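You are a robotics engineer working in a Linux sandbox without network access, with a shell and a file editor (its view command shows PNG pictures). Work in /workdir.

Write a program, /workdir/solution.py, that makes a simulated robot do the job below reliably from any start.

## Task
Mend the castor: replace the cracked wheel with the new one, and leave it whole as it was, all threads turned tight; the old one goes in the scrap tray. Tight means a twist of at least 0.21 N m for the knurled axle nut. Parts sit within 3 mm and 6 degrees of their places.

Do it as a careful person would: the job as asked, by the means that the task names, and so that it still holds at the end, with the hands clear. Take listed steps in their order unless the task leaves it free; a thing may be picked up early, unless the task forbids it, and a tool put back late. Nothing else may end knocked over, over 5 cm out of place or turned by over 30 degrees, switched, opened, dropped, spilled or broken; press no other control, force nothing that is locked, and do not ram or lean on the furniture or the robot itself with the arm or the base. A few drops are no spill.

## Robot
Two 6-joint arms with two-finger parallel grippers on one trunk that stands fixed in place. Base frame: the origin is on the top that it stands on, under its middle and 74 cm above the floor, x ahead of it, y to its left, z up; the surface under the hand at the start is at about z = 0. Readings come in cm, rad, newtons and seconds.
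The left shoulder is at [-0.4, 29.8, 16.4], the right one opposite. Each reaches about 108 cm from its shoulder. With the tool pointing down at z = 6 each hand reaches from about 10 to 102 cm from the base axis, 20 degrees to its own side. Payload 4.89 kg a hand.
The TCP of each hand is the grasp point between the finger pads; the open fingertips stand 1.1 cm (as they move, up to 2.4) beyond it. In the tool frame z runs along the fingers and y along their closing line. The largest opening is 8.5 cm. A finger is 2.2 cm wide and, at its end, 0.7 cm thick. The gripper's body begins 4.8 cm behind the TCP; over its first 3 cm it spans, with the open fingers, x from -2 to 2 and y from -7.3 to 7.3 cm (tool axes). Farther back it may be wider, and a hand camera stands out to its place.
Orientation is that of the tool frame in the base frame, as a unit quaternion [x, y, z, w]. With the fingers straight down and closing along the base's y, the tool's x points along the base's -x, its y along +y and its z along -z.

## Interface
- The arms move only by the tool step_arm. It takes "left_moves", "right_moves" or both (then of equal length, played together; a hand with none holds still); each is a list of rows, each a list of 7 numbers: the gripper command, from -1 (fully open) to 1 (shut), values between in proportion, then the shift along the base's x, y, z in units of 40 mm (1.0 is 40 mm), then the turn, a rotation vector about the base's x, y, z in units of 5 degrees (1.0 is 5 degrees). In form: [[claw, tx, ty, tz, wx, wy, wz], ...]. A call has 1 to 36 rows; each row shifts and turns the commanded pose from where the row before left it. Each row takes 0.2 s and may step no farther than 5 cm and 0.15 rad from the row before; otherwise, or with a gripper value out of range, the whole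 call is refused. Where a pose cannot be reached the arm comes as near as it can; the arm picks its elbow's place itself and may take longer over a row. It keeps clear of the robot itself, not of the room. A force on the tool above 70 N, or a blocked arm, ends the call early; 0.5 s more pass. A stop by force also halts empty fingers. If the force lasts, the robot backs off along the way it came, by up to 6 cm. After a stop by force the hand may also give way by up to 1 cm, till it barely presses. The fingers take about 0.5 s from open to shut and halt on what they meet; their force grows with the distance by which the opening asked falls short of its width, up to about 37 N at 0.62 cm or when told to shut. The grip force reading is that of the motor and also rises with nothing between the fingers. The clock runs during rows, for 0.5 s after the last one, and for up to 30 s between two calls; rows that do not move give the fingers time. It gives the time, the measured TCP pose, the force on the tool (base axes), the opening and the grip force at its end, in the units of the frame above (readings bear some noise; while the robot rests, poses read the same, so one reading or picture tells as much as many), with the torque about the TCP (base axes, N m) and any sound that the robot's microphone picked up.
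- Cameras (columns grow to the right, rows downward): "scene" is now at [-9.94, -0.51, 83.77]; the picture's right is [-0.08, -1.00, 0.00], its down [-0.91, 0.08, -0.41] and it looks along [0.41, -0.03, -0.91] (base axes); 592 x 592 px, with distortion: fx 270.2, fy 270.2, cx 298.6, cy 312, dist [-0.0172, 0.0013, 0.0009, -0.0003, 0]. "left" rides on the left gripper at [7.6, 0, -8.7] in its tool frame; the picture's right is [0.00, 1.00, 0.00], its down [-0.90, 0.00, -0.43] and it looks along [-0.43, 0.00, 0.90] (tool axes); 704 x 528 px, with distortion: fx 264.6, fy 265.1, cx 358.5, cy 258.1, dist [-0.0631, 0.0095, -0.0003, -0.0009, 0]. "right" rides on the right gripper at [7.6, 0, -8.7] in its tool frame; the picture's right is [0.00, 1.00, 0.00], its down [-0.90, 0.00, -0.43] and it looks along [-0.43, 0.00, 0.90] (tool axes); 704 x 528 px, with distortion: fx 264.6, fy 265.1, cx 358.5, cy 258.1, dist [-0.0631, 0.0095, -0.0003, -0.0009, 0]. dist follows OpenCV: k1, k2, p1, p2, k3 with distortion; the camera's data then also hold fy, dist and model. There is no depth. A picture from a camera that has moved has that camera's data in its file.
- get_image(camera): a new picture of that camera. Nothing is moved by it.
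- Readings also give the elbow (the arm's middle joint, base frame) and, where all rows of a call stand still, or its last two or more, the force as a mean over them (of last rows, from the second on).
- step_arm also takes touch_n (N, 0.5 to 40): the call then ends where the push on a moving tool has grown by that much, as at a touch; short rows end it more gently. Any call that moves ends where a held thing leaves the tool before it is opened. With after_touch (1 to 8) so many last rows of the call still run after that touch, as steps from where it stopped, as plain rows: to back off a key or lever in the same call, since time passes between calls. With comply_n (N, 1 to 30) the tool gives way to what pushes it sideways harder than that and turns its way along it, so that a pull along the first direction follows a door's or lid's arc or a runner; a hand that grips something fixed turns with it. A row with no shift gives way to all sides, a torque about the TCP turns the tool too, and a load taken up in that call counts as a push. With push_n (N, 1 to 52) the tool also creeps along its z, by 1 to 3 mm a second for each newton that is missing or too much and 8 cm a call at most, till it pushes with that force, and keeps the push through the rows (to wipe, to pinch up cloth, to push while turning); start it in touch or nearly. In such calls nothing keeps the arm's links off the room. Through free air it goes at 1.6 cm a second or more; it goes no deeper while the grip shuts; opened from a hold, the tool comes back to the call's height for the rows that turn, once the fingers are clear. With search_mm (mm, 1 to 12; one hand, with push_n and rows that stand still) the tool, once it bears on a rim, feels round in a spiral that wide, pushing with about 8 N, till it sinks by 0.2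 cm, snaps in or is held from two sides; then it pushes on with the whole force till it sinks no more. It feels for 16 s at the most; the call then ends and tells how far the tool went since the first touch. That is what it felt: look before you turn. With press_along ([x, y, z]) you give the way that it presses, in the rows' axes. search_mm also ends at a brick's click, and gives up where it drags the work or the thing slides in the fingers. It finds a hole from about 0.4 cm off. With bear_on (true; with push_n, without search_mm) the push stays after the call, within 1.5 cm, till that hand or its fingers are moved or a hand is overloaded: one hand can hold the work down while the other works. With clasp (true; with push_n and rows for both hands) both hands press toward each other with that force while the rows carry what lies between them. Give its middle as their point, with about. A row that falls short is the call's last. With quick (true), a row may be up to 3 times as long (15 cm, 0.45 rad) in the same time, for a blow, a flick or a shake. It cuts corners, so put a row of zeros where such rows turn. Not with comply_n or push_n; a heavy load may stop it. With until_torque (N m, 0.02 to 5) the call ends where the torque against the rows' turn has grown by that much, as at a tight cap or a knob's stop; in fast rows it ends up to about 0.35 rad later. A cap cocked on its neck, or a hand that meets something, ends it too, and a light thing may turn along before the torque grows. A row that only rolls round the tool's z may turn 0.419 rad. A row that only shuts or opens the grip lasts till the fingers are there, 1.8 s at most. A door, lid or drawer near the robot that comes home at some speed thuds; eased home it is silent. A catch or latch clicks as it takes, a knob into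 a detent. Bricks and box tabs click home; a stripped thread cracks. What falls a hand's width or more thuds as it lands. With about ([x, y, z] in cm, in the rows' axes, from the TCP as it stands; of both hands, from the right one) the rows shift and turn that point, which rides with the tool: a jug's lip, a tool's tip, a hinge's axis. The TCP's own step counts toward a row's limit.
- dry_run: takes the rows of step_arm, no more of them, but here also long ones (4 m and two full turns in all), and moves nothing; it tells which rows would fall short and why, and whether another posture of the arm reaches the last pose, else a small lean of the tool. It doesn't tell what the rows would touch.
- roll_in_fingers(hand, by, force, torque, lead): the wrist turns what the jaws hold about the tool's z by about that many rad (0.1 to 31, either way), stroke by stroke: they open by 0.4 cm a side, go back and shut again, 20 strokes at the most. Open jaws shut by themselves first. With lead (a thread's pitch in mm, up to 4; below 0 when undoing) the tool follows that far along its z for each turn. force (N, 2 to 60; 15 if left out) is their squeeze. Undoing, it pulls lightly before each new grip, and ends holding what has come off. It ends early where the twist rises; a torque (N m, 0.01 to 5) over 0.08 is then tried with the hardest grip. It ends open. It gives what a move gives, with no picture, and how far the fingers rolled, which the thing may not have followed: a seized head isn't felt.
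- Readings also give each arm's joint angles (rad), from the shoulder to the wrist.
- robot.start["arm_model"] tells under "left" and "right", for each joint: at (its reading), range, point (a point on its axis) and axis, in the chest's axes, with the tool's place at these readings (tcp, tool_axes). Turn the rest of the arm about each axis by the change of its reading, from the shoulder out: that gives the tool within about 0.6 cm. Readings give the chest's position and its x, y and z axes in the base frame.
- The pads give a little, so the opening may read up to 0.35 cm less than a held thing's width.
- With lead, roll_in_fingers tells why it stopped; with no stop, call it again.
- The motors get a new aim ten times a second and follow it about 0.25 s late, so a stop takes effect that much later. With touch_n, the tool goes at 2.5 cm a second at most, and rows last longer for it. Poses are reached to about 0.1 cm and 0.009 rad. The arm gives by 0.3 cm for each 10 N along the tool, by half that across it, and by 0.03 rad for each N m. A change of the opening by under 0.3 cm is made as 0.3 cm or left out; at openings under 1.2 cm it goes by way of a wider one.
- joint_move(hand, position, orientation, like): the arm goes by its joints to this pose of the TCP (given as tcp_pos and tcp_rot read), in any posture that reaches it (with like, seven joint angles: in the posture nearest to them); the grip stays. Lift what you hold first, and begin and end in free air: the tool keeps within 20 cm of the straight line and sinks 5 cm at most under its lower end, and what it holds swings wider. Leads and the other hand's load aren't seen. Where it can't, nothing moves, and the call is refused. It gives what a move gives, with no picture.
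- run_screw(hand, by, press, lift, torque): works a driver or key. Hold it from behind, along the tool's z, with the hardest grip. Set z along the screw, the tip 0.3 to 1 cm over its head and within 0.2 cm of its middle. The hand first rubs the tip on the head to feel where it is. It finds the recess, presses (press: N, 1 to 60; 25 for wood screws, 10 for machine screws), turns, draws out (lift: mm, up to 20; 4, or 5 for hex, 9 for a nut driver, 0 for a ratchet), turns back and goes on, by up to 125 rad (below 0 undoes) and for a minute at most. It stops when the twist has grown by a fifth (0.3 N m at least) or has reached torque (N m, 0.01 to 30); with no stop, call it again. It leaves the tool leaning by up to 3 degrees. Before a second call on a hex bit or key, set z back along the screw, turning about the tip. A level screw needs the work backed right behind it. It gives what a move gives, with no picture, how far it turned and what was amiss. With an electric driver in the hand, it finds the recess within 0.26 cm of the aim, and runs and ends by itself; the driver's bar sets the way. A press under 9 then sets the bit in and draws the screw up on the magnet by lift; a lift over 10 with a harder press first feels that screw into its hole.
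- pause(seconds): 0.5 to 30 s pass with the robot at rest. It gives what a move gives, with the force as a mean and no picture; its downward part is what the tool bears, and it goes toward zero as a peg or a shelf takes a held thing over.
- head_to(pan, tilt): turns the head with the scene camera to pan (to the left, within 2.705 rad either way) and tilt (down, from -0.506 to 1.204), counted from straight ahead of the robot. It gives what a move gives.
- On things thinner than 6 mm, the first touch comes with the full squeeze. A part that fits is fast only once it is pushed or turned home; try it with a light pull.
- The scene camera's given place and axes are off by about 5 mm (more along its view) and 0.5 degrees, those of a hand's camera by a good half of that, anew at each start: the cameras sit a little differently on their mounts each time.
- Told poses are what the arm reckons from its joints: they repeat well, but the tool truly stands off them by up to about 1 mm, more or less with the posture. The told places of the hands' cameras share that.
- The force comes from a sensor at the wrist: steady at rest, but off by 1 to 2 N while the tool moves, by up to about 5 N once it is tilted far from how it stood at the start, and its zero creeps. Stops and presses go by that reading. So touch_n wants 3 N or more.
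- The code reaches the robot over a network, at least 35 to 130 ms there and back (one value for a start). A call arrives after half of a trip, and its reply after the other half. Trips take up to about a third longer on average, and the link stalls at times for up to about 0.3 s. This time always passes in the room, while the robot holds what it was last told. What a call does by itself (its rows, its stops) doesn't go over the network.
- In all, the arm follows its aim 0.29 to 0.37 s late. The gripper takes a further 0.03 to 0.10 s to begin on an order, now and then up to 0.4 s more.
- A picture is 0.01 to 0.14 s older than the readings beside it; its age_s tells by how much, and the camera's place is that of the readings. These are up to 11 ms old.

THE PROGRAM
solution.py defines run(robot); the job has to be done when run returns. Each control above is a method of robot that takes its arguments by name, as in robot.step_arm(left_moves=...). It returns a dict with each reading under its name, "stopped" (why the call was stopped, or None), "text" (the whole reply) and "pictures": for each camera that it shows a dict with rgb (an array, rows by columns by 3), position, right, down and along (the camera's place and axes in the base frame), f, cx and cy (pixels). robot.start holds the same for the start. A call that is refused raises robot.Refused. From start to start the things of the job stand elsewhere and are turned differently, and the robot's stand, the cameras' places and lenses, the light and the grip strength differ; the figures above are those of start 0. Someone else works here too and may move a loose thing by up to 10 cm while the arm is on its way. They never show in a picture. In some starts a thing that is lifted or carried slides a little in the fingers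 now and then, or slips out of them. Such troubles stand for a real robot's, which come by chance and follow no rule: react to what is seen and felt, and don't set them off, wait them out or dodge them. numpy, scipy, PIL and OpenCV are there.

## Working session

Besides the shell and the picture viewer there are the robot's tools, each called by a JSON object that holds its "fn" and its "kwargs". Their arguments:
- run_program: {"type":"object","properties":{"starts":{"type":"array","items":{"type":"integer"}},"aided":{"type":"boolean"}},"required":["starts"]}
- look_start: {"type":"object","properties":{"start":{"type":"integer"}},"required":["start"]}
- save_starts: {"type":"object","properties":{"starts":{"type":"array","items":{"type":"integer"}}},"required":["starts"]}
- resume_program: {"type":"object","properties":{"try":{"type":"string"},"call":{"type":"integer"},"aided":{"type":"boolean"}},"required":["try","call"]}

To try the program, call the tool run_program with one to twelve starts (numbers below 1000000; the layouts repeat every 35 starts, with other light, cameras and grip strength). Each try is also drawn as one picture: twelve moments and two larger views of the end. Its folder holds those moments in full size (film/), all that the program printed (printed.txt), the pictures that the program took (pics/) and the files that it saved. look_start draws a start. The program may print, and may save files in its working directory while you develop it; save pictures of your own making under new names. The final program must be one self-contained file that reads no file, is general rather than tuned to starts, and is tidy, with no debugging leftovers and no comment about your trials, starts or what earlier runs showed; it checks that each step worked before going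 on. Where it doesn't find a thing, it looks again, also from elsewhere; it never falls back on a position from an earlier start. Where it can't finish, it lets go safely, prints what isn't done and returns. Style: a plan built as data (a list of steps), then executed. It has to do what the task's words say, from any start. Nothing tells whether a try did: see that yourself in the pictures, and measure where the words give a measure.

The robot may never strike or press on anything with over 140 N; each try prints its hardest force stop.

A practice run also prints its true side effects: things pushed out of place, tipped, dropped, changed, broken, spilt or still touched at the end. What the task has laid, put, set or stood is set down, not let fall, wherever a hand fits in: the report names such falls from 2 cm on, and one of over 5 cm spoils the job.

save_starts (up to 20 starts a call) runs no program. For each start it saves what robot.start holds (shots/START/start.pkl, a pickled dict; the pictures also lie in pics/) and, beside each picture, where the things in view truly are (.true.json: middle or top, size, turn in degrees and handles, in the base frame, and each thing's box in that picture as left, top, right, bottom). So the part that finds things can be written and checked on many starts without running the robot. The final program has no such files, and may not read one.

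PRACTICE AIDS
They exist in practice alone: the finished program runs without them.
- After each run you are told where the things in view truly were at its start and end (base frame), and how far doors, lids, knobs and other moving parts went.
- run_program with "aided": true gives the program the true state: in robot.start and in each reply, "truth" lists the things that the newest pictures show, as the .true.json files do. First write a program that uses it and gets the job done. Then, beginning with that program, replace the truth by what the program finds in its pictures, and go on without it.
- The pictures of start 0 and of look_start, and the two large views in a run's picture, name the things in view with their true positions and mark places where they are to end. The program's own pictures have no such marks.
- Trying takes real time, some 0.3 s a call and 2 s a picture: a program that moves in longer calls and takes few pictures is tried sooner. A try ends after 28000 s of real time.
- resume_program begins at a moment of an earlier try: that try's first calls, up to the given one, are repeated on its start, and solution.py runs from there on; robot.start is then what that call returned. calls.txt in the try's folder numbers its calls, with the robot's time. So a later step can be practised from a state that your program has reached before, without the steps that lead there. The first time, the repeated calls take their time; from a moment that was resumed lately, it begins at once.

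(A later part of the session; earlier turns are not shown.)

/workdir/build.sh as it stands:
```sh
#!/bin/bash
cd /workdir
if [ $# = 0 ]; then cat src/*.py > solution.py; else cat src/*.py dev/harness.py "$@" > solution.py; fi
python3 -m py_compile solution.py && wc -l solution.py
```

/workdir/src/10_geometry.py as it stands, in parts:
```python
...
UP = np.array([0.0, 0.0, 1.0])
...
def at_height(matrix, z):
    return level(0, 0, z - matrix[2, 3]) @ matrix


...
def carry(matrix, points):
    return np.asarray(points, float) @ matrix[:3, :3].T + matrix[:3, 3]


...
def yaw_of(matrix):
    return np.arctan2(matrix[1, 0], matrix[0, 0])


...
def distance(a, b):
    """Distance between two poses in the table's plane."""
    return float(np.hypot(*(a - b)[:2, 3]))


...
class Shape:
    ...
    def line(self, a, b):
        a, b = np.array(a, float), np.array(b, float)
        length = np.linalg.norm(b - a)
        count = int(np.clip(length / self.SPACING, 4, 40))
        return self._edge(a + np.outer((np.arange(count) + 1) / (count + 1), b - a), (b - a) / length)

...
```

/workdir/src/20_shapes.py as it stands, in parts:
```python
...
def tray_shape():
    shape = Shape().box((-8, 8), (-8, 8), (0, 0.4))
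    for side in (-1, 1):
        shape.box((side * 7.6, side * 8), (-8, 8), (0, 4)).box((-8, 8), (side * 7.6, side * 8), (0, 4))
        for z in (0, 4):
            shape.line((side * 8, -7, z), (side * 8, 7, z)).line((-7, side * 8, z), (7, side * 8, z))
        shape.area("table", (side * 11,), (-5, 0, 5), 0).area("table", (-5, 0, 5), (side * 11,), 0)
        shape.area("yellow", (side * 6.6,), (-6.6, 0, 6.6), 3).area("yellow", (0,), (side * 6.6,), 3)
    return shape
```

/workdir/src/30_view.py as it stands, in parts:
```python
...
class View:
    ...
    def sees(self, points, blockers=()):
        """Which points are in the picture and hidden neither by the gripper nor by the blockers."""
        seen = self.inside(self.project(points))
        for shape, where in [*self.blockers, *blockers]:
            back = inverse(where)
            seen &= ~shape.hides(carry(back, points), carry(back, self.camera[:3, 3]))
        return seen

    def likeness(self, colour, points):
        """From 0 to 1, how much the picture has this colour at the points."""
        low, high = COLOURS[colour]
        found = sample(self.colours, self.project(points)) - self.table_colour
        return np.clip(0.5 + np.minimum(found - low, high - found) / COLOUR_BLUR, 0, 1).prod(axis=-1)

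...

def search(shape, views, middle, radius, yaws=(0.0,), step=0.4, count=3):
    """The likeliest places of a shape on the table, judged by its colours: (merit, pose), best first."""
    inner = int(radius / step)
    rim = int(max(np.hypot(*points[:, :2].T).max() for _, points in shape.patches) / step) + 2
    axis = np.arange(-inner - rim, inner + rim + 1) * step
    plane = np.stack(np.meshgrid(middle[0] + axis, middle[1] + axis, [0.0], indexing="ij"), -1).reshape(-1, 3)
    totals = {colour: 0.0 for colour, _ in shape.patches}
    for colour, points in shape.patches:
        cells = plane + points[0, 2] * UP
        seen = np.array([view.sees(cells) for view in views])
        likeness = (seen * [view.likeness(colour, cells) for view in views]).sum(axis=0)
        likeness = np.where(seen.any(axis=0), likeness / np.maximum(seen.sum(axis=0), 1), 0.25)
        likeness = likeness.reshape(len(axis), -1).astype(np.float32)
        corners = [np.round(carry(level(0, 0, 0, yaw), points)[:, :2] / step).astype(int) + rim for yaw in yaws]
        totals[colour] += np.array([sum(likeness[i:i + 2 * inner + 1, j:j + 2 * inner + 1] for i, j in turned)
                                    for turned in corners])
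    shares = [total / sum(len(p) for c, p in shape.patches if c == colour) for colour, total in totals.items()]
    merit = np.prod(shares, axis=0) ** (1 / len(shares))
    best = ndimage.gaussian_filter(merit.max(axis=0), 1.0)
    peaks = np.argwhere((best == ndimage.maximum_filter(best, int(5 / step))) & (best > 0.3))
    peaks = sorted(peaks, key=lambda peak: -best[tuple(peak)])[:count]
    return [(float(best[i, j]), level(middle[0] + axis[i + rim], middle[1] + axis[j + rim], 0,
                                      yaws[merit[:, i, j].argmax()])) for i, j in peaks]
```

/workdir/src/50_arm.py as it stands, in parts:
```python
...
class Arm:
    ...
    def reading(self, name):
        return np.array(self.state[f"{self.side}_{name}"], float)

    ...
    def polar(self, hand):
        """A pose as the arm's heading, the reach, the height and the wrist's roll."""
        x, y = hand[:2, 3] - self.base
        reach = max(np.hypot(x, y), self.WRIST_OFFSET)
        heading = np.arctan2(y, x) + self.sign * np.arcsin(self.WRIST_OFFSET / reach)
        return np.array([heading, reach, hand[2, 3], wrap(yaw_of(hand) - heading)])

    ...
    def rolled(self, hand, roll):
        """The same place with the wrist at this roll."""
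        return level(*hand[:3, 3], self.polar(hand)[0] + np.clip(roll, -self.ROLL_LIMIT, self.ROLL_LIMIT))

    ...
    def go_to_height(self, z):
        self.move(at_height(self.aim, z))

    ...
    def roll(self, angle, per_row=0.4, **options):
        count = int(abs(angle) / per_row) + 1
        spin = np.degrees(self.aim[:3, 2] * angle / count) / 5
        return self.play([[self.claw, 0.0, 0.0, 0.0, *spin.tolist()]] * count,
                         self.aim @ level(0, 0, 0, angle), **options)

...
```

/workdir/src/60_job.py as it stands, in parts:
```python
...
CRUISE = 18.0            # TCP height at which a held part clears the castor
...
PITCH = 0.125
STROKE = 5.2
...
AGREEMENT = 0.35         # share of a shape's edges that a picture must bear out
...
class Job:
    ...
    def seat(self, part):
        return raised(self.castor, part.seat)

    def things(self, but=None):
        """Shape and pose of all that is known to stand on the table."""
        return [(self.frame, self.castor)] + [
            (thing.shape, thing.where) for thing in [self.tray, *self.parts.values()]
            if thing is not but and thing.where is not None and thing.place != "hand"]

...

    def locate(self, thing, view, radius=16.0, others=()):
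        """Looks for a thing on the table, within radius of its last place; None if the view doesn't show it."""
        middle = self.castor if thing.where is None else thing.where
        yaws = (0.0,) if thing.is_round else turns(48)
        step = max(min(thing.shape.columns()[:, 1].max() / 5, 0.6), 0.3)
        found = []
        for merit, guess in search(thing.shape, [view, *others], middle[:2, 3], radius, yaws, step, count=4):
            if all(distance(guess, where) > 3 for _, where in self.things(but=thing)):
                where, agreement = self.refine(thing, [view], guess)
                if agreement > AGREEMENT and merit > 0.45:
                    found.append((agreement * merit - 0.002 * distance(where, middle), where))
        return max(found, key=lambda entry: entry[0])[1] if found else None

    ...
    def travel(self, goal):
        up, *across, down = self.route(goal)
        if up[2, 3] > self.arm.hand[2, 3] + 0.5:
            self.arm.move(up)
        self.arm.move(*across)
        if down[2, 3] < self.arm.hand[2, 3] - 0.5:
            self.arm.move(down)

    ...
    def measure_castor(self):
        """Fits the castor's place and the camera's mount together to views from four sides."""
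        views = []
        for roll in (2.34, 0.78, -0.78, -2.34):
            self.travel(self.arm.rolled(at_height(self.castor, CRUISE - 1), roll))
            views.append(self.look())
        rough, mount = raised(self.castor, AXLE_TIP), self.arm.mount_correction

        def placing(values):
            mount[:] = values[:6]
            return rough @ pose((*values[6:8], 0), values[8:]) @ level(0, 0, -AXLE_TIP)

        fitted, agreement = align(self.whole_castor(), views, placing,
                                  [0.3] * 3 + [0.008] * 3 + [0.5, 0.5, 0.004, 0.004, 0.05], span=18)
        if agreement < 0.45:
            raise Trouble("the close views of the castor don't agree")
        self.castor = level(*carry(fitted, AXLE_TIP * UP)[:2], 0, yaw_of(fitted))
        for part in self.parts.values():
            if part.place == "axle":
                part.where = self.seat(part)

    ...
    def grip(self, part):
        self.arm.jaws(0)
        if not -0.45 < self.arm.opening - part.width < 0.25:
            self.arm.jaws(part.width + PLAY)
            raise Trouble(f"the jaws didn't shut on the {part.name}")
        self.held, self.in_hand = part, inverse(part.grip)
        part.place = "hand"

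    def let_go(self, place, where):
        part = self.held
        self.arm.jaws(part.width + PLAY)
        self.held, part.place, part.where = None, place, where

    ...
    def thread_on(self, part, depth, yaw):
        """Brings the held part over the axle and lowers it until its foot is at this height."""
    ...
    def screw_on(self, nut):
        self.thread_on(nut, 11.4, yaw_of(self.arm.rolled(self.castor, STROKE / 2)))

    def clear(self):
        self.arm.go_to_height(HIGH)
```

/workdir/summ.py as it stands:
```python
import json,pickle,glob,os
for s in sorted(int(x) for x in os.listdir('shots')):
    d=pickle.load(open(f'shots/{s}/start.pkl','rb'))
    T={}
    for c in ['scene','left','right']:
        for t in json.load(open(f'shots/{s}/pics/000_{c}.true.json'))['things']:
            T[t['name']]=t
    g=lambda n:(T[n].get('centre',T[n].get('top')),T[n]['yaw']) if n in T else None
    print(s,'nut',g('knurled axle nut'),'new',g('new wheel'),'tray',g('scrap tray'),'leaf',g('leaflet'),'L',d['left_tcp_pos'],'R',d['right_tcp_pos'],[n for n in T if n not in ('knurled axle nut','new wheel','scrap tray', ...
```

```bash
cd /workdir; cat dev/harness.py dev/main1.py dev/x1.py dev/util.py; python3 summ.py
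```

```text
# ================================================================ dev harness
import pickle, time, traceback, os
np.set_printoptions(precision=3, suppress=True, linewidth=220)
class Spy:
    """Logs each call."""
    def __init__(s, robot): s.r=robot; s.start=robot.start; s.n=0; s.Refused=robot.Refused; s.side='right'; s.shots=[]; s.tag=''; s.last=robot.start; s.truth={}
    def __getattr__(s, name):
        if name.startswith('__'): raise AttributeError(name)
        f=getattr(s.r,name)
        def call(**kw):
            s.n+=1
            L=f(**kw)
            for k in kw:
                if k.endswith('_moves'): s.side=k[:-6]
            h=s.side
            for t in L.get('truth') or []: s.truth[t['name']]=t
            if name=='get_image':
                c=kw['camera']; pic=dict(L['pictures'][c]); hh=c if c!='scene' else h
                pic['rgb']=np.asarray(pic['rgb'])[:,:,:3].astype(np.uint8)
                s.shots.append(dict(tag=f'{s.n} {s.tag}',cam=c,pic=pic,p=s.last[hh+'_tcp_pos'],q=s.last[hh+'_tcp_rot'],opening=s.last[hh+'_opening'],truth=L.get('truth')))
                print(f'  #{s.n} image {c} (shot {len(s.shots)-1})')
            elif name=='dry_run':
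                if 'every row is in reach' not in L['text']: print(f'  #{s.n} dry',L['text'][:200].replace('\n',' '))
            else:
                s.last=L
                T=pose(L[h+'_tcp_pos'],Rotation.from_quat(L[h+'_tcp_rot']).as_rotvec())@Arm.FLIP
                extra=[l[:150] for l in L['text'].split('\n') if l and not l.startswith(('stops so','stopped','t:','left','right','chest','head','truth'))]
                opts={k:v for k,v in kw.items() if not k.endswith('_moves')}
                print(f"  #{s.n} t{L['t']:.0f} {h[0]}{len(kw.get(h+'_moves',[]))}",opts or '',L[h+'_tcp_pos'],f'yaw {yaw_of(T):.3f} tilt {tilt_of(T):.3f} F',L[h+'_ft_force'],'T',L[h+'_torque'],'o',L[h+'_opening'],(L['stopped'] or '')[:70],extra or '')
            return L
        return call
_align=align
def align(shape,views,placing,spread,*a,**k):
    first=placing(np.zeros(len(spread))); w,q=_align(shape,views,placing,spread,*a,**k); d=inverse(first)@w
    print('     align',w[:3,3],f'yaw {yaw_of(w):.3f} agree {q:.2f} change',d[:3,3],turn_of(d))
    return w,q
_search=search
def search(*a,**k):
    f=_search(*a,**k); print('     search',[(round(m,2),np.round(w[:2,3],1).tolist()) for m,w in f]); return f
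def freeze(o,seen):
    if isinstance(o,Spy): return ('robot',)
    if type(o).__name__ in ('Job','Arm','Camera','Table','Part','Shape'):
        if id(o) in seen: return ('ref',id(o))
        seen[id(o)]=1
        return ('obj',id(o),type(o).__name__,{k:freeze(v,seen) for k,v in o.__dict__.items() if k not in('first_views','state')})
    if isinstance(o,dict): return ('dict',{k:freeze(v,seen) for k,v in o.items()})
    if isinstance(o,list): return ('list',[freeze(v,seen) for v in o])
    if isinstance(o,tuple): return ('tuple',[freeze(v,seen) for v in o])
    return ('raw',o)
def thaw(f,spy,seen):
    k=f[0]
    if k=='robot': return spy
    if k=='ref': return seen[f[1]]
    if k=='obj':
        o=object.__new__(globals()[f[2]]); seen[f[1]]=o
        for a,v in f[3].items(): o.__dict__[a]=thaw(v,spy,seen)
        if f[2]=='Arm': o.state=spy.start
        return o
    if k=='dict': return {a:thaw(v,spy,seen) for a,v in f[1].items()}
    if k=='list': return [thaw(v,spy,seen) for v in f[1]]
    if k=='tuple': return tuple(thaw(v,spy,seen) for v in f[1])
    return f[1]
def tr(spy,*names):
    for n,t in spy.truth.items():
        if any(k in n for k in names): print('     TRUTH',n,t.get('centre') or t.get('top'),t.get('yaw'),t.get('tilt'),t.get('foot_top_z'))
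def resumed(robot,run,step):
    import glob
    spy=Spy(robot); n,f=pickle.load(open(glob.glob(f'/workdir/runs/{run}*/states.pkl')[0],'rb'))[step]
    spy.n=n; job=thaw(f,spy,{}); spy.side=job.arm.side
    job.arm.rest(); spy.n=n
    for a in job.arms.values(): a.state=job.arm.state
    return spy,job
def run(robot):
    spy=Spy(robot); states={}
    try:
        job=Job(spy)
        for i,(action,*names) in enumerate(PLAN):
            print('STEP',i,action,names,'after call',spy.n); spy.tag=' '.join([action,*names])
            states[i]=(spy.n,freeze(job,{}))
            getattr(job,action)(*[job.parts[n] for n in names])
            if names: tr(spy,names[0])
            if job.held: print('     in hand',(job.in_hand@job.held.grip)[:3,3],turn_of(job.in_hand))
            if action=='measure_castor': print('mount',job.arm.mount_correction,'castor',job.castor[:2,3],yaw_of(job.castor))
        states[len(PLAN)]=(spy.n,freeze(job,{})); print('END after call',spy.n)
    except Exception: traceback.print_exc(); print(traceback.format_exc())
    finally:
        pickle.dump(spy.shots,open('shots.pkl','wb')); pickle.dump(states,open('states.pkl','wb'))
class Camera: pass
def run(robot):
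    spy,job=resumed(robot,'010',5)
    a=job.arm; a.mount=None; a.table_colour=a.camera.table_colour; a.mount_correction=np.zeros(6)
    nut=job.parts['nut']
    try:
        a.look(); 
        a.mount=pose((-7.63,0,8.635),(1.975,1.9745,0.447)); a.mount_correction=a.camera.mount; job.castor=level(-0.02,-0.1,0)@job.castor
        job.screw_on(nut); a.look(); tr(spy,'nut')
        z=a.aim[2,3]
        for k in range(12):
            a.go_to_height(z-0.1)
            hit=a.roll(-STROKE,per_row=0.4 if k<6 else 0.1,until_torque=0.12)
            a.look(); tr(spy,'nut')
            if hit: print(a.state['text']); break
            z-=STROKE/2/np.pi*PITCH
            a.go_to_height(z); job.let_go('axle',nut.where); a.roll(STROKE); job.grip(nut)
        for k in range(10):
            a.roll(-0.03); a.look(); tr(spy,'nut')
    except Exception: print(traceback.format_exc())
    finally:
        pickle.dump(spy.shots,open('shots.pkl','wb'))
import pickle,glob,sys,json,time
import numpy as np, cv2
from scipy.spatial.transform import Rotation
def load_src(upto='90'):
    g=sys.modules[__name__].__dict__
    exec(compile(''.join(open(f).read() for f in sorted(glob.glob('/workdir/src/*.py')) if f.split('/')[-1][:2]<upto),'src','exec'),g); return g
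load_src()
np.set_printoptions(precision=3,suppress=True,linewidth=220)
def shots(run): return pickle.load(open(glob.glob(f'/workdir/runs/{run}*/shots.pkl')[0],'rb'))
def hand_of(s): return pose(s["p"],Rotation.from_quat(s["q"]).as_rotvec())@Arm.FLIP
def mkview(s,arm=None,colour=None,mount=None,corr=None):
    if s.get('cam')=='scene': return View(s['pic'],told_pose(s['pic']),np.zeros(6))
    T=hand_of(s)
    if arm is not None: mount,corr,colour=arm.mount,arm.mount_correction,arm.table_colour
    v=View(s['pic'],told_pose(s['pic']) if mount is None else T@mount,np.zeros(6) if corr is None else corr,colour,[(gripper_shape(s['opening']),T)]); v.tool=T
    return v
def job_of(run,step=None):
    g=sys.modules[__name__].__dict__; src=open('/workdir/dev/harness.py').read()
    exec(src[src.index('def thaw'):src.index('def tr(')],g)
    st=pickle.load(open(glob.glob(f'/workdir/runs/{run}*/states.pkl')[0],'rb'))
    class S: start={}
    return thaw(st[max(st) if step is None else step][1],S,{})
def rectify(v,where,xs,ys,z,res=40,grid=True):
    X,Y=np.meshgrid(np.arange(xs[0],xs[1],1/res),np.arange(ys[1],ys[0],-1/res))
    px=v.project(carry(where,np.stack([X,Y,X*0+z],-1))).astype(np.float32)
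    im=np.clip(cv2.remap(v.rgb,px,None,cv2.INTER_CUBIC),0,255).astype(np.uint8)
    if grid:
        for x in range(int(np.ceil(xs[0])),int(xs[1])+1):
            c=int((x-xs[0])*res); im[::4,min(c,im.shape[1]-1)]=(255,0,255); cv2.putText(im,str(x),(c+2,12),0,0.45,(255,255,0),1)
        for y in range(int(np.ceil(ys[0])),int(ys[1])+1):
            r=int((ys[1]-y)*res); im[min(r,im.shape[0]-1),::4]=(255,0,255); cv2.putText(im,str(y),(2,r-2),0,0.45,(255,255,0),1)
    return im
def overlay(v,shape,where,size=400,tag='',blockers=(),pad=12):
    _,px,_=outline(v,shape,where,blockers); al=v.project(carry(where,shape.points)); al=al[v.inside(al)]
    if not len(al): al=np.array([[0,0],[700,500.]])
    c=(al.min(0)+al.max(0))/2; h=(al.max(0)-al.min(0)).max()/2+pad; k=size/(2*h)
    M=np.array([[k,0,-k*(c[0]-h)],[0,k,-k*(c[1]-h)]]); im=np.clip(cv2.warpAffine(v.rgb,M,(size,size),flags=cv2.INTER_CUBIC),0,255).astype(np.uint8)
    for p in (px-c+h)*k: cv2.circle(im,(int(p[0]*16),int(p[1]*16)),14,(255,0,255),-1,cv2.LINE_AA,4)
    cv2.putText(im,tag,(3,14),0,0.5,(255,255,0),1); return im
def tile(ims,out='/tmp/a.png',W=2000):
    w=max(i.shape[1] for i in ims);h=max(i.shape[0] for i in ims); cols=min(len(ims),max(1,W//w)); M=np.zeros((-(-len(ims)//cols)*h,cols*w,3),np.uint8)
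    for k,i in enumerate(ims): M[(k//cols)*h:(k//cols)*h+i.shape[0],(k%cols)*w:(k%cols)*w+i.shape[1]]=i
    cv2.imwrite(out,M[:,:,::-1])
0 nut ([28.3, -15.6, 11.4], -45.0) new ([55.9, -29.0, 1.4], -50.0) tray ([8.1, 13.1, 0.4], -45.0) leaf ([50.8, 2.6, 13.3], -48.0) L [47.22, 5.07, 36.33] R [44.26, -42.9, 32.76] []
1 nut ([28.3, -15.6, 11.4], -45.0) new ([61.9, -32.1, 1.4], -77.0) tray ([8.1, 13.1, 0.4], -45.0) leaf ([52.7, 2.7, 13.3], -49.0) L [38.82, 1.49, 37.31] R [53.33, -52.7, 36.78] []
2 nut ([28.3, -15.6, 11.4], -45.0) new ([48.7, -30.1, 1.4], -4.0) tray ([8.1, 13.1, 0.4], -45.0) leaf ([56.2, -1.6, 13.3], -42.0) L [47.21, 5.05, 38.46] R [46.87, -49.1, 40.22] []
3 nut ([28.3, -15.6, 11.4], -45.0) new ([44.2, -13.0, 1.4], -147.0) tray ([8.1, 13.1, 0.4], -45.0) leaf ([50.5, 8.3, 13.3], -44.0) L [47.25, 4.72, 31.92] R [45.53, -32.74, 39.59] []
4 nut ([28.3, -15.6, 11.4], -45.0) new ([42.9, -27.9, 1.4], 2.0) tray ([8.1, 13.1, 0.4], -45.0) leaf ([50.1, 8.3, 13.3], -46.0) L [47.42, 2.29, 32.83] R [51.34, -28.19, 32.87] []
5 nut ([28.3, -15.6, 11.4], -45.0) new ([35.8, -27.1, 1.4], -167.0) tray ([8.1, 13.1, 0.4], -45.0) leaf ([50.0, 4.9, 13.3], -50.0) L [56.06, -2.18, 32.94] R [49.18, -45.44, 37.05] []
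6 nut ([28.3, -15.6, 11.4], -45.0) new ([37.9, -40.5, 1.4], 106.0) tray ([8.1, 13.1, 0.4], -45.0) leaf ([53.8, -1.8, 13.3], -56.0) L [47.46, 0.08, 30.87] R [45.7, -53.51, 36.23] []
7 nut ([26.9, 14.1, 11.4], -135.0) new ([17.4, 4.3, 1.4], 24.0) tray ([55.5, 34.3, 2.0], -135.0) leaf ([52.8, -3.7, 13.3], -138.0) L [54.23, 54.82, 33.16] R [38.7, 4.02, 36.32] []
8 nut ([28.3, -15.6, 11.4], -45.0) new ([53.0, -21.5, 1.4], 7.0) tray ([8.1, 13.1, 0.4], -45.0) leaf ([51.5, 7.7, 13.3], -45.0) L [47.22, 5.44, 40.71] R [53.59, -58.51, 34.15] []
9 nut ([28.3, -15.6, 11.4], -45.0) new ([48.1, -19.2, 1.4], -50.0) tray ([8.1, 13.1, 0.4], -45.0) leaf ([50.7, 7.7, 13.3], -44.0) L [56.14, -1.55, 33.06] R [41.7, -37.63, 40.11] []
11 nut ([28.3, -15.6, 11.4], -45.0) new ([40.6, -25.4, 1.4], -113.0) tray ([8.1, 13.1, 0.4], -45.0) leaf ([51.5, 7.7, 13.3], -45.0) L [47.44, 0.98, 32.47] R [53.16, -44.17, 37.1] []
12 nut ([28.3, -15.6, 11.4], -45.0) new ([43.6, -23.3, 1.4], -105.0) tray ([8.1, 13.1, 0.4], -45.0) leaf ([48.7, 7.0, 13.3], -44.0) L [47.12, 5.8, 33.59] R [51.34, -28.18, 33.6] []
13 nut ([28.3, -15.6, 11.4], -45.0) new ([44.3, -23.8, 1.4], -38.0) tray ([8.1, 13.1, 0.4], -45.0) leaf ([53.0, 2.5, 13.3], -48.0) L [38.84, -0.44, 37.52] R [49.57, -48.25, 36.27] []
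14 nut ([26.9, 14.1, 11.4], -135.0) new ([19.0, 2.4, 1.4], 76.0) tray ([55.5, 34.3, 2.0], -135.0) leaf ([51.8, -1.9, 13.3], -135.0) L [56.01, 53.83, 39.51] R [38.83, -0.87, 36.46] []
15 nut ([28.3, -15.6, 11.4], -45.0) new ([43.6, -19.7, 1.4], 69.0) tray ([8.1, 13.1, 0.4], -45.0) leaf ([50.0, 5.8, 13.3], -44.0) L [38.8, 1.69, 36.62] R [47.64, -42.55, 32.76] []
16 nut ([24.7, -12.0, 11.4], -45.0) new ([45.0, -25.6, 1.4], 71.0) tray ([4.6, 16.6, 0.4], -45.0) leaf ([41.4, 9.0, 13.3], -33.0) L [46.7, 8.69, 32.77] R [51.33, -28.23, 32.71] []
17 nut ([26.9, 14.1, 11.4], -135.0) new ([21.5, -15.5, 1.4], 145.0) tray ([55.5, 34.3, 2.0], -135.0) leaf ([55.2, -1.1, 13.3], -137.0) L [53.64, 47.87, 33.97] R [47.4, -2.68, 34.15] []
18 nut ([28.3, -15.6, 11.4], -45.0) new ([47.8, -30.7, 1.4], -105.0) tray ([8.1, 13.1, 0.4], -45.0) leaf ([55.5, -1.6, 13.3], -41.0) L [47.23, 4.75, 37.45] R [54.59, -53.84, 30.49] []
19 nut ([28.3, -15.6, 11.4], -45.0) new ([42.3, -26.6, 1.4], -145.0) tray ([8.1, 13.1, 0.4], -45.0) leaf ([51.5, 7.7, 13.3], -45.0) L [56.05, -2.68, 31.67] R [40.88, -45.86, 30.07] []
20 nut ([24.7, -12.0, 11.4], -45.0) new ([32.2, -24.1, 1.4], -72.0) tray ([4.6, 16.6, 0.4], -45.0) leaf ([54.4, 0.9, 13.3], -39.0) L [47.37, 3.24, 38.56] R [51.53, -47.48, 31.67] []
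21 nut ([28.3, -15.6, 11.4], -45.0) new ([54.9, -40.5, 1.4], -36.0) tray ([8.1, 13.1, 0.4], -45.0) leaf ([58.9, -2.1, 13.3], -44.0) L [38.49, -4.6, 37.27] R [40.04, -47.13, 32.64] []
22 nut ([28.3, -15.6, 11.4], -45.0) new ([36.1, -27.8, 1.4], -99.0) tray ([8.1, 13.1, 0.4], -45.0) leaf ([54.6, 2.3, 13.3], -46.0) L [38.71, -2.66, 35.48] R [46.55, -53.01, 35.36] []
23 nut ([28.3, -15.6, 11.4], -45.0) new ([54.7, -29.3, 1.4], -121.0) tray ([8.1, 13.1, 0.4], -45.0) leaf ([57.3, -0.6, 13.3], -43.0) L [47.23, 4.57, 35.11] R [53.52, -55.36, 33.82] []
24 nut ([28.3, -15.6, 11.4], -45.0) new ([44.4, -34.6, 1.4], 19.0) tray ([8.1, 13.1, 0.4], -45.0) leaf ([52.8, 3.5, 13.3], -49.0) L [47.45, -1.67, 29.73] R [50.12, -60.35, 39.25] []
25 nut ([26.9, 14.1, 11.4], -135.0) new ([18.5, -2.6, 1.4], 51.0) tray ([55.5, 34.3, 2.0], -135.0) leaf ([54.4, 0.1, 13.3], -134.0) L [46.24, 46.02, 40.26] R [47.43, -1.84, 39.45] []
26 nut ([26.9, 14.1, 11.4], -135.0) new ([10.8, -8.2, 1.4], -118.0) tray ([55.5, 34.3, 2.0], -135.0) leaf ([52.1, -1.1, 13.3], -130.0) L [42.67, 48.67, 32.83] R [47.33, -3.53, 36.26] []
27 nut ([28.3, -15.6, 11.4], -45.0) new ([52.6, -27.9, 1.4], 146.0) tray ([8.1, 13.1, 0.4], -45.0) leaf ([51.5, 7.7, 13.3], -45.0) L [47.44, 1.96, 33.08] R [53.32, -53.52, 30.44] []
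28 nut ([28.3, -15.6, 11.4], -45.0) new ([34.4, -37.6, 1.4], 38.0) tray ([8.1, 13.1, 0.4], -45.0) leaf ([53.6, -1.4, 13.3], -54.0) L [55.73, -5.89, 32.59] R [49.84, -46.85, 32.58] []
29 nut ([28.3, -15.6, 11.4], -45.0) new ([54.4, -29.9, 1.4], -155.0) tray ([8.1, 13.1, 0.4], -45.0) leaf ([49.4, 5.9, 13.3], -42.0) L [47.48, 0.83, 39.84] R [47.29, -40.7, 38.31] []
30 nut ([26.9, 14.1, 11.4], -135.0) new ([17.2, -0.4, 1.4], 63.0) tray ([55.5, 34.3, 2.0], -135.0) leaf ([54.1, -0.5, 13.3], -136.0) L [56.63, 51.89, 40.13] R [38.76, 2.33, 35.82] []
31 nut ([28.3, -15.6, 11.4], -45.0) new ([46.5, -20.7, 1.4], -176.0) tray ([8.1, 13.1, 0.4], -45.0) leaf ([48.8, 6.0, 13.3], -45.0) L [46.91, 7.16, 30.19] R [52.14, -42.73, 36.48] []
32 nut ([28.3, -15.6, 11.4], -45.0) new ([43.4, -25.0, 1.4], -158.0) tray ([8.1, 13.1, 0.4], -45.0) leaf ([52.5, 2.0, 13.3], -51.0) L [47.14, 5.27, 36.55] R [46.88, -43.92, 32.3] []
33 nut ([28.3, -15.6, 11.4], -45.0) new ([40.6, -30.9, 1.4], 101.0) tray ([8.1, 13.1, 0.4], -45.0) leaf ([52.0, 4.3, 13.3], -43.0) L [47.31, 4.3, 30.32] R [40.59, -51.09, 38.91] []
34 nut ([28.3, -15.6, 11.4], -45.0) new ([31.2, -31.5, 1.4], 56.0) tray ([8.1, 13.1, 0.4], -45.0) leaf ([57.7, -0.8, 13.3], -41.0) L [38.82, -2.02, 34.98] R [41.95, -46.98, 39.32] []
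```

View /workdir/start0/pics/000_scene.png

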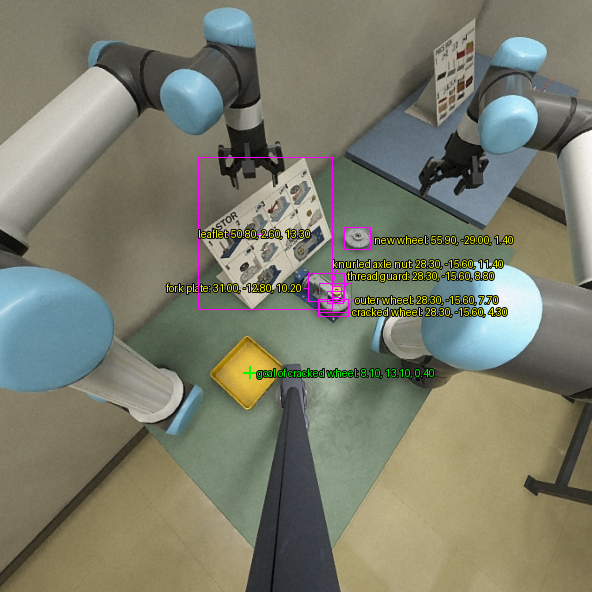

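```bash
cd /workdir; ls runs; ls runs/014*; tail -50 runs/014*/printed.txt | cut -c1-330; cat shots/0/pics/*scene*.true.json | python3 -m json.tool | tr -d ' \n' | cut -c1-4000
```

```text
003_start26
004_start0
005_start0
006_start0
007_start0
008_start0
009_start16
010_start0
011_start0
012_start0
013_start0
014_start0
calls.txt
film
film.png
pics
printed.txt
shots.pkl
solution.py
right_ft_force: [-0.2, 0.0, 0.8]
right_mean force: [0.09, 0.38, 0.35]
right_torque: [-0.11, -0.04, 0.06]
right_opening: 2.92
right_grip_force: 35.3
right_joint angles: [0.475, -0.291, 0.0, 2.379, 2.087, 1.571, 0.281]
right_elbow: [-5.19, -46.9, 57.1]
chest position: [0.02, 0.0, 16.41]
chest axes: [[1.0, 0.0, 0.0], [0.0, 1.0, 0.0], [0.0, 0.0, 1.0]]
head pan, tilt: [-0.082, 1.152]
  #153 t273 r1  [28.21, -15.57, 13.5] yaw 0.166 tilt 0.003 F [0.5, 0.3, 0.2] T [-0.21, -0.02, 0.19] o 2.92  
  #154 t274 r0 {'seconds': 0.5} [28.21, -15.57, 13.5] yaw 0.164 tilt 0.003 F [0.1, 0.3, 0.3] T [0.05, 0.06, 0.14] o 2.92  
  #155 image right (shot 11)
     TRUTH knurled axle nut [28.3, -15.6, 11.4] 14.0 0 [10.6, 12.2]
  #156 t276 r1  [28.21, -15.57, 13.5] yaw 0.142 tilt 0.003 F [-0.2, -1.1, 1.9] T [-0.03, 0.02, 0.28] o 2.92  
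  #157 t277 r0 {'seconds': 0.5} [28.2, -15.57, 13.5] yaw 0.134 tilt 0.004 F [-0.2, -0.1, 0.6] T [0.15, 0.02, 0.1] o 2.92  
  #158 image right (shot 12)
     TRUTH knurled axle nut [28.3, -15.6, 11.4] 12.0 0 [10.6, 12.2]
  #159 t278 r1  [28.2, -15.57, 13.5] yaw 0.112 tilt 0.004 F [1.6, 1.9, 0.4] T [-0.35, 0.08, 0.33] o 2.92  
  #160 t279 r0 {'seconds': 0.5} [28.2, -15.57, 13.5] yaw 0.110 tilt 0.004 F [0.5, 0.4, 0.3] T [0.1, 0.04, 0.16] o 2.92  
  #161 image right (shot 13)
     TRUTH knurled axle nut [28.3, -15.6, 11.4] 10.0 0 [10.6, 12.2]
  #162 t280 r1  [28.2, -15.57, 13.49] yaw 0.084 tilt 0.004 F [0.6, 0.4, 0.5] T [0.05, 0.04, 0.37] o 2.92  
  #163 t281 r0 {'seconds': 0.5} [28.2, -15.57, 13.49] yaw 0.082 tilt 0.004 F [0.7, 0.9, 0.8] T [-0.3, 0.04, 0.36] o 2.92  
  #164 image right (shot 14)
     TRUTH knurled axle nut [28.3, -15.6, 11.4] 9.0 0 [10.6, 12.2]
  #165 t282 r1  [28.2, -15.57, 13.49] yaw 0.056 tilt 0.004 F [-0.8, -1.1, 2.2] T [0.16, -0.03, 0.39] o 2.92  
  #166 t284 r0 {'seconds': 0.5} [28.2, -15.57, 13.49] yaw 0.050 tilt 0.004 F [0.5, 0.4, 0.5] T [0.08, 0.0, 0.32] o 2.92  
  #167 image right (shot 15)
     TRUTH knurled axle nut [28.3, -15.6, 11.4] 7.0 0 [10.6, 12.2]
  #168 t285 r1  [28.2, -15.57, 13.49] yaw 0.028 tilt 0.004 F [0.6, 0.2, 1.0] T [-0.28, 0.07, 0.45] o 2.92  
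  #169 t286 r0 {'seconds': 0.5} [28.2, -15.57, 13.49] yaw 0.024 tilt 0.004 F [1.4, 1.1, 0.7] T [-0.32, 0.12, 0.42] o 2.92  
  #170 image right (shot 16)
     TRUTH knurled axle nut [28.3, -15.6, 11.4] 6.0 0 [10.6, 12.2]
  #171 t287 r1  [28.2, -15.57, 13.48] yaw -0.004 tilt 0.004 F [0.5, -0.3, 0.8] T [0.08, 0.02, 0.55] o 2.92  
  #172 t288 r0 {'seconds': 0.5} [28.2, -15.57, 13.48] yaw -0.008 tilt 0.004 F [-0.5, -1.2, 2.1] T [0.22, -0.02, 0.23] o 2.92  
  #173 image right (shot 17)
     TRUTH knurled axle nut [28.3, -15.6, 11.4] 4.0 0 [10.6, 12.2]
  #174 t289 r1  [28.2, -15.57, 13.48] yaw -0.034 tilt 0.004 F [0.6, -0.1, 1.2] T [-0.06, 0.05, 0.53] o 2.92  
  #175 t290 r0 {'seconds': 0.5} [28.19, -15.57, 13.47] yaw -0.038 tilt 0.003 F [1.5, 0.9, 0.6] T [-0.16, 0.08, 0.45] o 2.92  
  #176 image right (shot 18)
     TRUTH knurled axle nut [28.3, -15.6, 11.4] 4.0 0 [10.6, 12.2]
  #177 t292 r1  [28.19, -15.57, 13.47] yaw -0.060 tilt 0.003 F [0.4, -0.4, 0.9] T [-0.01, 0.02, 0.52] o 2.92  
  #178 t293 r0 {'seconds': 0.5} [28.18, -15.57, 13.47] yaw -0.068 tilt 0.003 F [-1.1, -1.4, 2.7] T [0.05, -0.02, 0.31] o 2.96  
  #179 image right (shot 19)
     TRUTH knurled axle nut [28.3, -15.6, 11.4] 4.0 0 [10.6, 12.2]
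  #180 t294 r1  [28.18, -15.57, 13.46] yaw -0.094 tilt 0.002 F [0.7, -0.6, 0.9] T [0.01, 0.08, 0.5] o 2.96  
  #181 t295 r0 {'seconds': 0.5} [28.17, -15.57, 13.46] yaw -0.102 tilt 0.000 F [-0.5, -1.0, 2.0] T [-0.07, 0.08, 0.28] o 2.96  
  #182 image right (shot 20)
     TRUTH knurled axle nut [28.3, -15.6, 11.4] 3.0 0 [10.6, 12.2]
{"time_s":0.0,"things":[{"name":"newwheel","centre":[55.9,-29.0,1.4],"size":[10.0,10.0,2.8],"yaw":-50.0,"tilt":0,"foot_top_z":[0.0,2.8],"box":[344,227,370,249]},{"name":"brakeblock","centre":[29.1,-14.7,6.0],"size":[4.2,11.5,2.0],"yaw":-45.0,"tilt":0,"foot_top_z":[4.9,7.0]},{"name":"outerwheel","centre":[28.3,-15.6,7.7],"size":[10.0,10.0,2.8],"yaw":-45.0,"tilt":0,"foot_top_z":[6.2,9.1],"box":[319,283,351,312]},{"name":"threadguard","centre":[28.3,-15.6,8.8],"size":[4.8,4.6,1.0],"yaw":-45.0,"tilt":0,"foot_top_z":[8.3,9.3],"box":[327,291,343,303]},{"name":"forkplate","centre":[31.0,-12.8,10.2],"size":[3.6,11.3,1.6],"yaw":-45.0,"tilt":0,"foot_top_z":[9.4,11.0],"box":[308,273,344,301]},{"name":"thickwasher","centre":[28.3,-15.6,10.4],"size":[2.7,2.6,0.5],"yaw":-45.0,"tilt":0,"foot_top_z":[10.1,10.6]},{"name":"knurledaxlenut","centre":[28.3,-15.6,11.4],"size":[3.0,2.9,1.6],"yaw":-45.0,"tilt":0,"foot_top_z":[10.6,12.2],"box":[332,286,341,297]},{"name":"crackedwheel","centre":[28.3,-15.6,4.3],"size":[10.0,10.0,2.8],"yaw":-45.0,"tilt":0,"foot_top_z":[2.9,5.7],"box":[318,299,348,316]},{"name":"scraptray","top":[8.1,13.1,0.4],"size":[15.2,15.2],"yaw":-45.0},{"name":"leaflet","centre":[50.8,2.6,13.3],"size":[42.0,19.3,26.5],"yaw":-48.0,"tilt":0,"foot_top_z":[0.0,26.5],"box":[198,157,332,309]}]}
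```

```bash
cd /workdir; python3 - <<'E'
import re
def sub(f,a,b):
    s=open(f).read(); assert a in s,(f,a); open(f,'w').write(s.replace(a,b,1))
sub('src/20_shapes.py','''        for z in (0, 4):
            shape.line((side * 8, -7, z), (side * 8, 7, z)).line((-7, side * 8, z), (7, side * 8, z))
''','''        shape.line((side * 7.95, -7, 4), (side * 7.95, 7, 4)).line((-7, side * 7.95, 4), (7, side * 7.95, 4))
''')
sub('src/30_view.py','''def search(shape''','''def colour_fit(shape, view, where, blockers=()):
    """From 0 to 1, how well the picture has the shape's colours where they should show."""
    found = {}
    for colour, points in shape.patches:
        points = carry(where, points)
        seen = view.sees(points + 0.15 * UP, [(shape, where), *blockers])
        found.setdefault(colour, []).extend(view.likeness(colour, points)[seen])
    return float(np.prod([np.mean(values or [0.3]) for values in found.values()]) ** (1 / len(found)))


def search(shape''')
sub('src/60_job.py','''radius=16.0, others=()):''','''radius=16.0):''')
sub('src/60_job.py','''[view, *others]''','''[view]''')
sub('src/60_job.py','''                if agreement > AGREEMENT and merit > 0.45:
                    found.append((agreement * merit - 0.002 * distance(where, middle), where))''','''                colours = colour_fit(thing.shape, view, where, self.things(but=thing))
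                if agreement > 0.3 and colours > 0.75:
                    found.append((agreement * colours - 0.002 * distance(where, middle), where))''')
sub('src/60_job.py','''self.travel(self.arm.rolled(at_height(self.castor, CRUISE - 1), roll))''','''self.travel(self.arm.rolled(at_height(self.castor, CRUISE), roll))''')
sub('src/60_job.py','''        self.thread_on(nut, 11.4, yaw_of(self.arm.rolled(self.castor, STROKE / 2)))
''','''        self.thread_on(nut, 11.4, yaw_of(self.arm.rolled(self.castor, STROKE / 2)))
        z = self.arm.aim[2, 3]
        for stroke in range(12):
            self.arm.go_to_height(z - 0.1)
            seated = self.arm.roll(-STROKE, per_row=0.4 if stroke < 6 else 0.1, until_torque=0.12)
            if seated:
                break
            z -= STROKE / (2 * np.pi) * PITCH
            self.arm.go_to_height(z)
            self.let_go("axle", self.seat(nut))
            self.arm.roll(STROKE)
            self.grip(nut)
        self.let_go("axle", self.seat(nut))
        self.arm.roll(1.0 - self.arm.polar(self.arm.aim)[3])
        self.grip(nut)
        for step in range(25):
            self.arm.roll(-0.03)
            if self.arm.reading("torque")[2] > 0.35:
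                break
        self.let_go("axle", self.seat(nut))
        self.clear()
''')
E
cat >> dev/harness.py <<'E'
_colour_fit=colour_fit
def colour_fit(*a,**k):
    f=_colour_fit(*a,**k); print(f'     colours {f:.2f}'); return f
E
./build.sh dev/main1.py
```

```text
1196 solution.py
```

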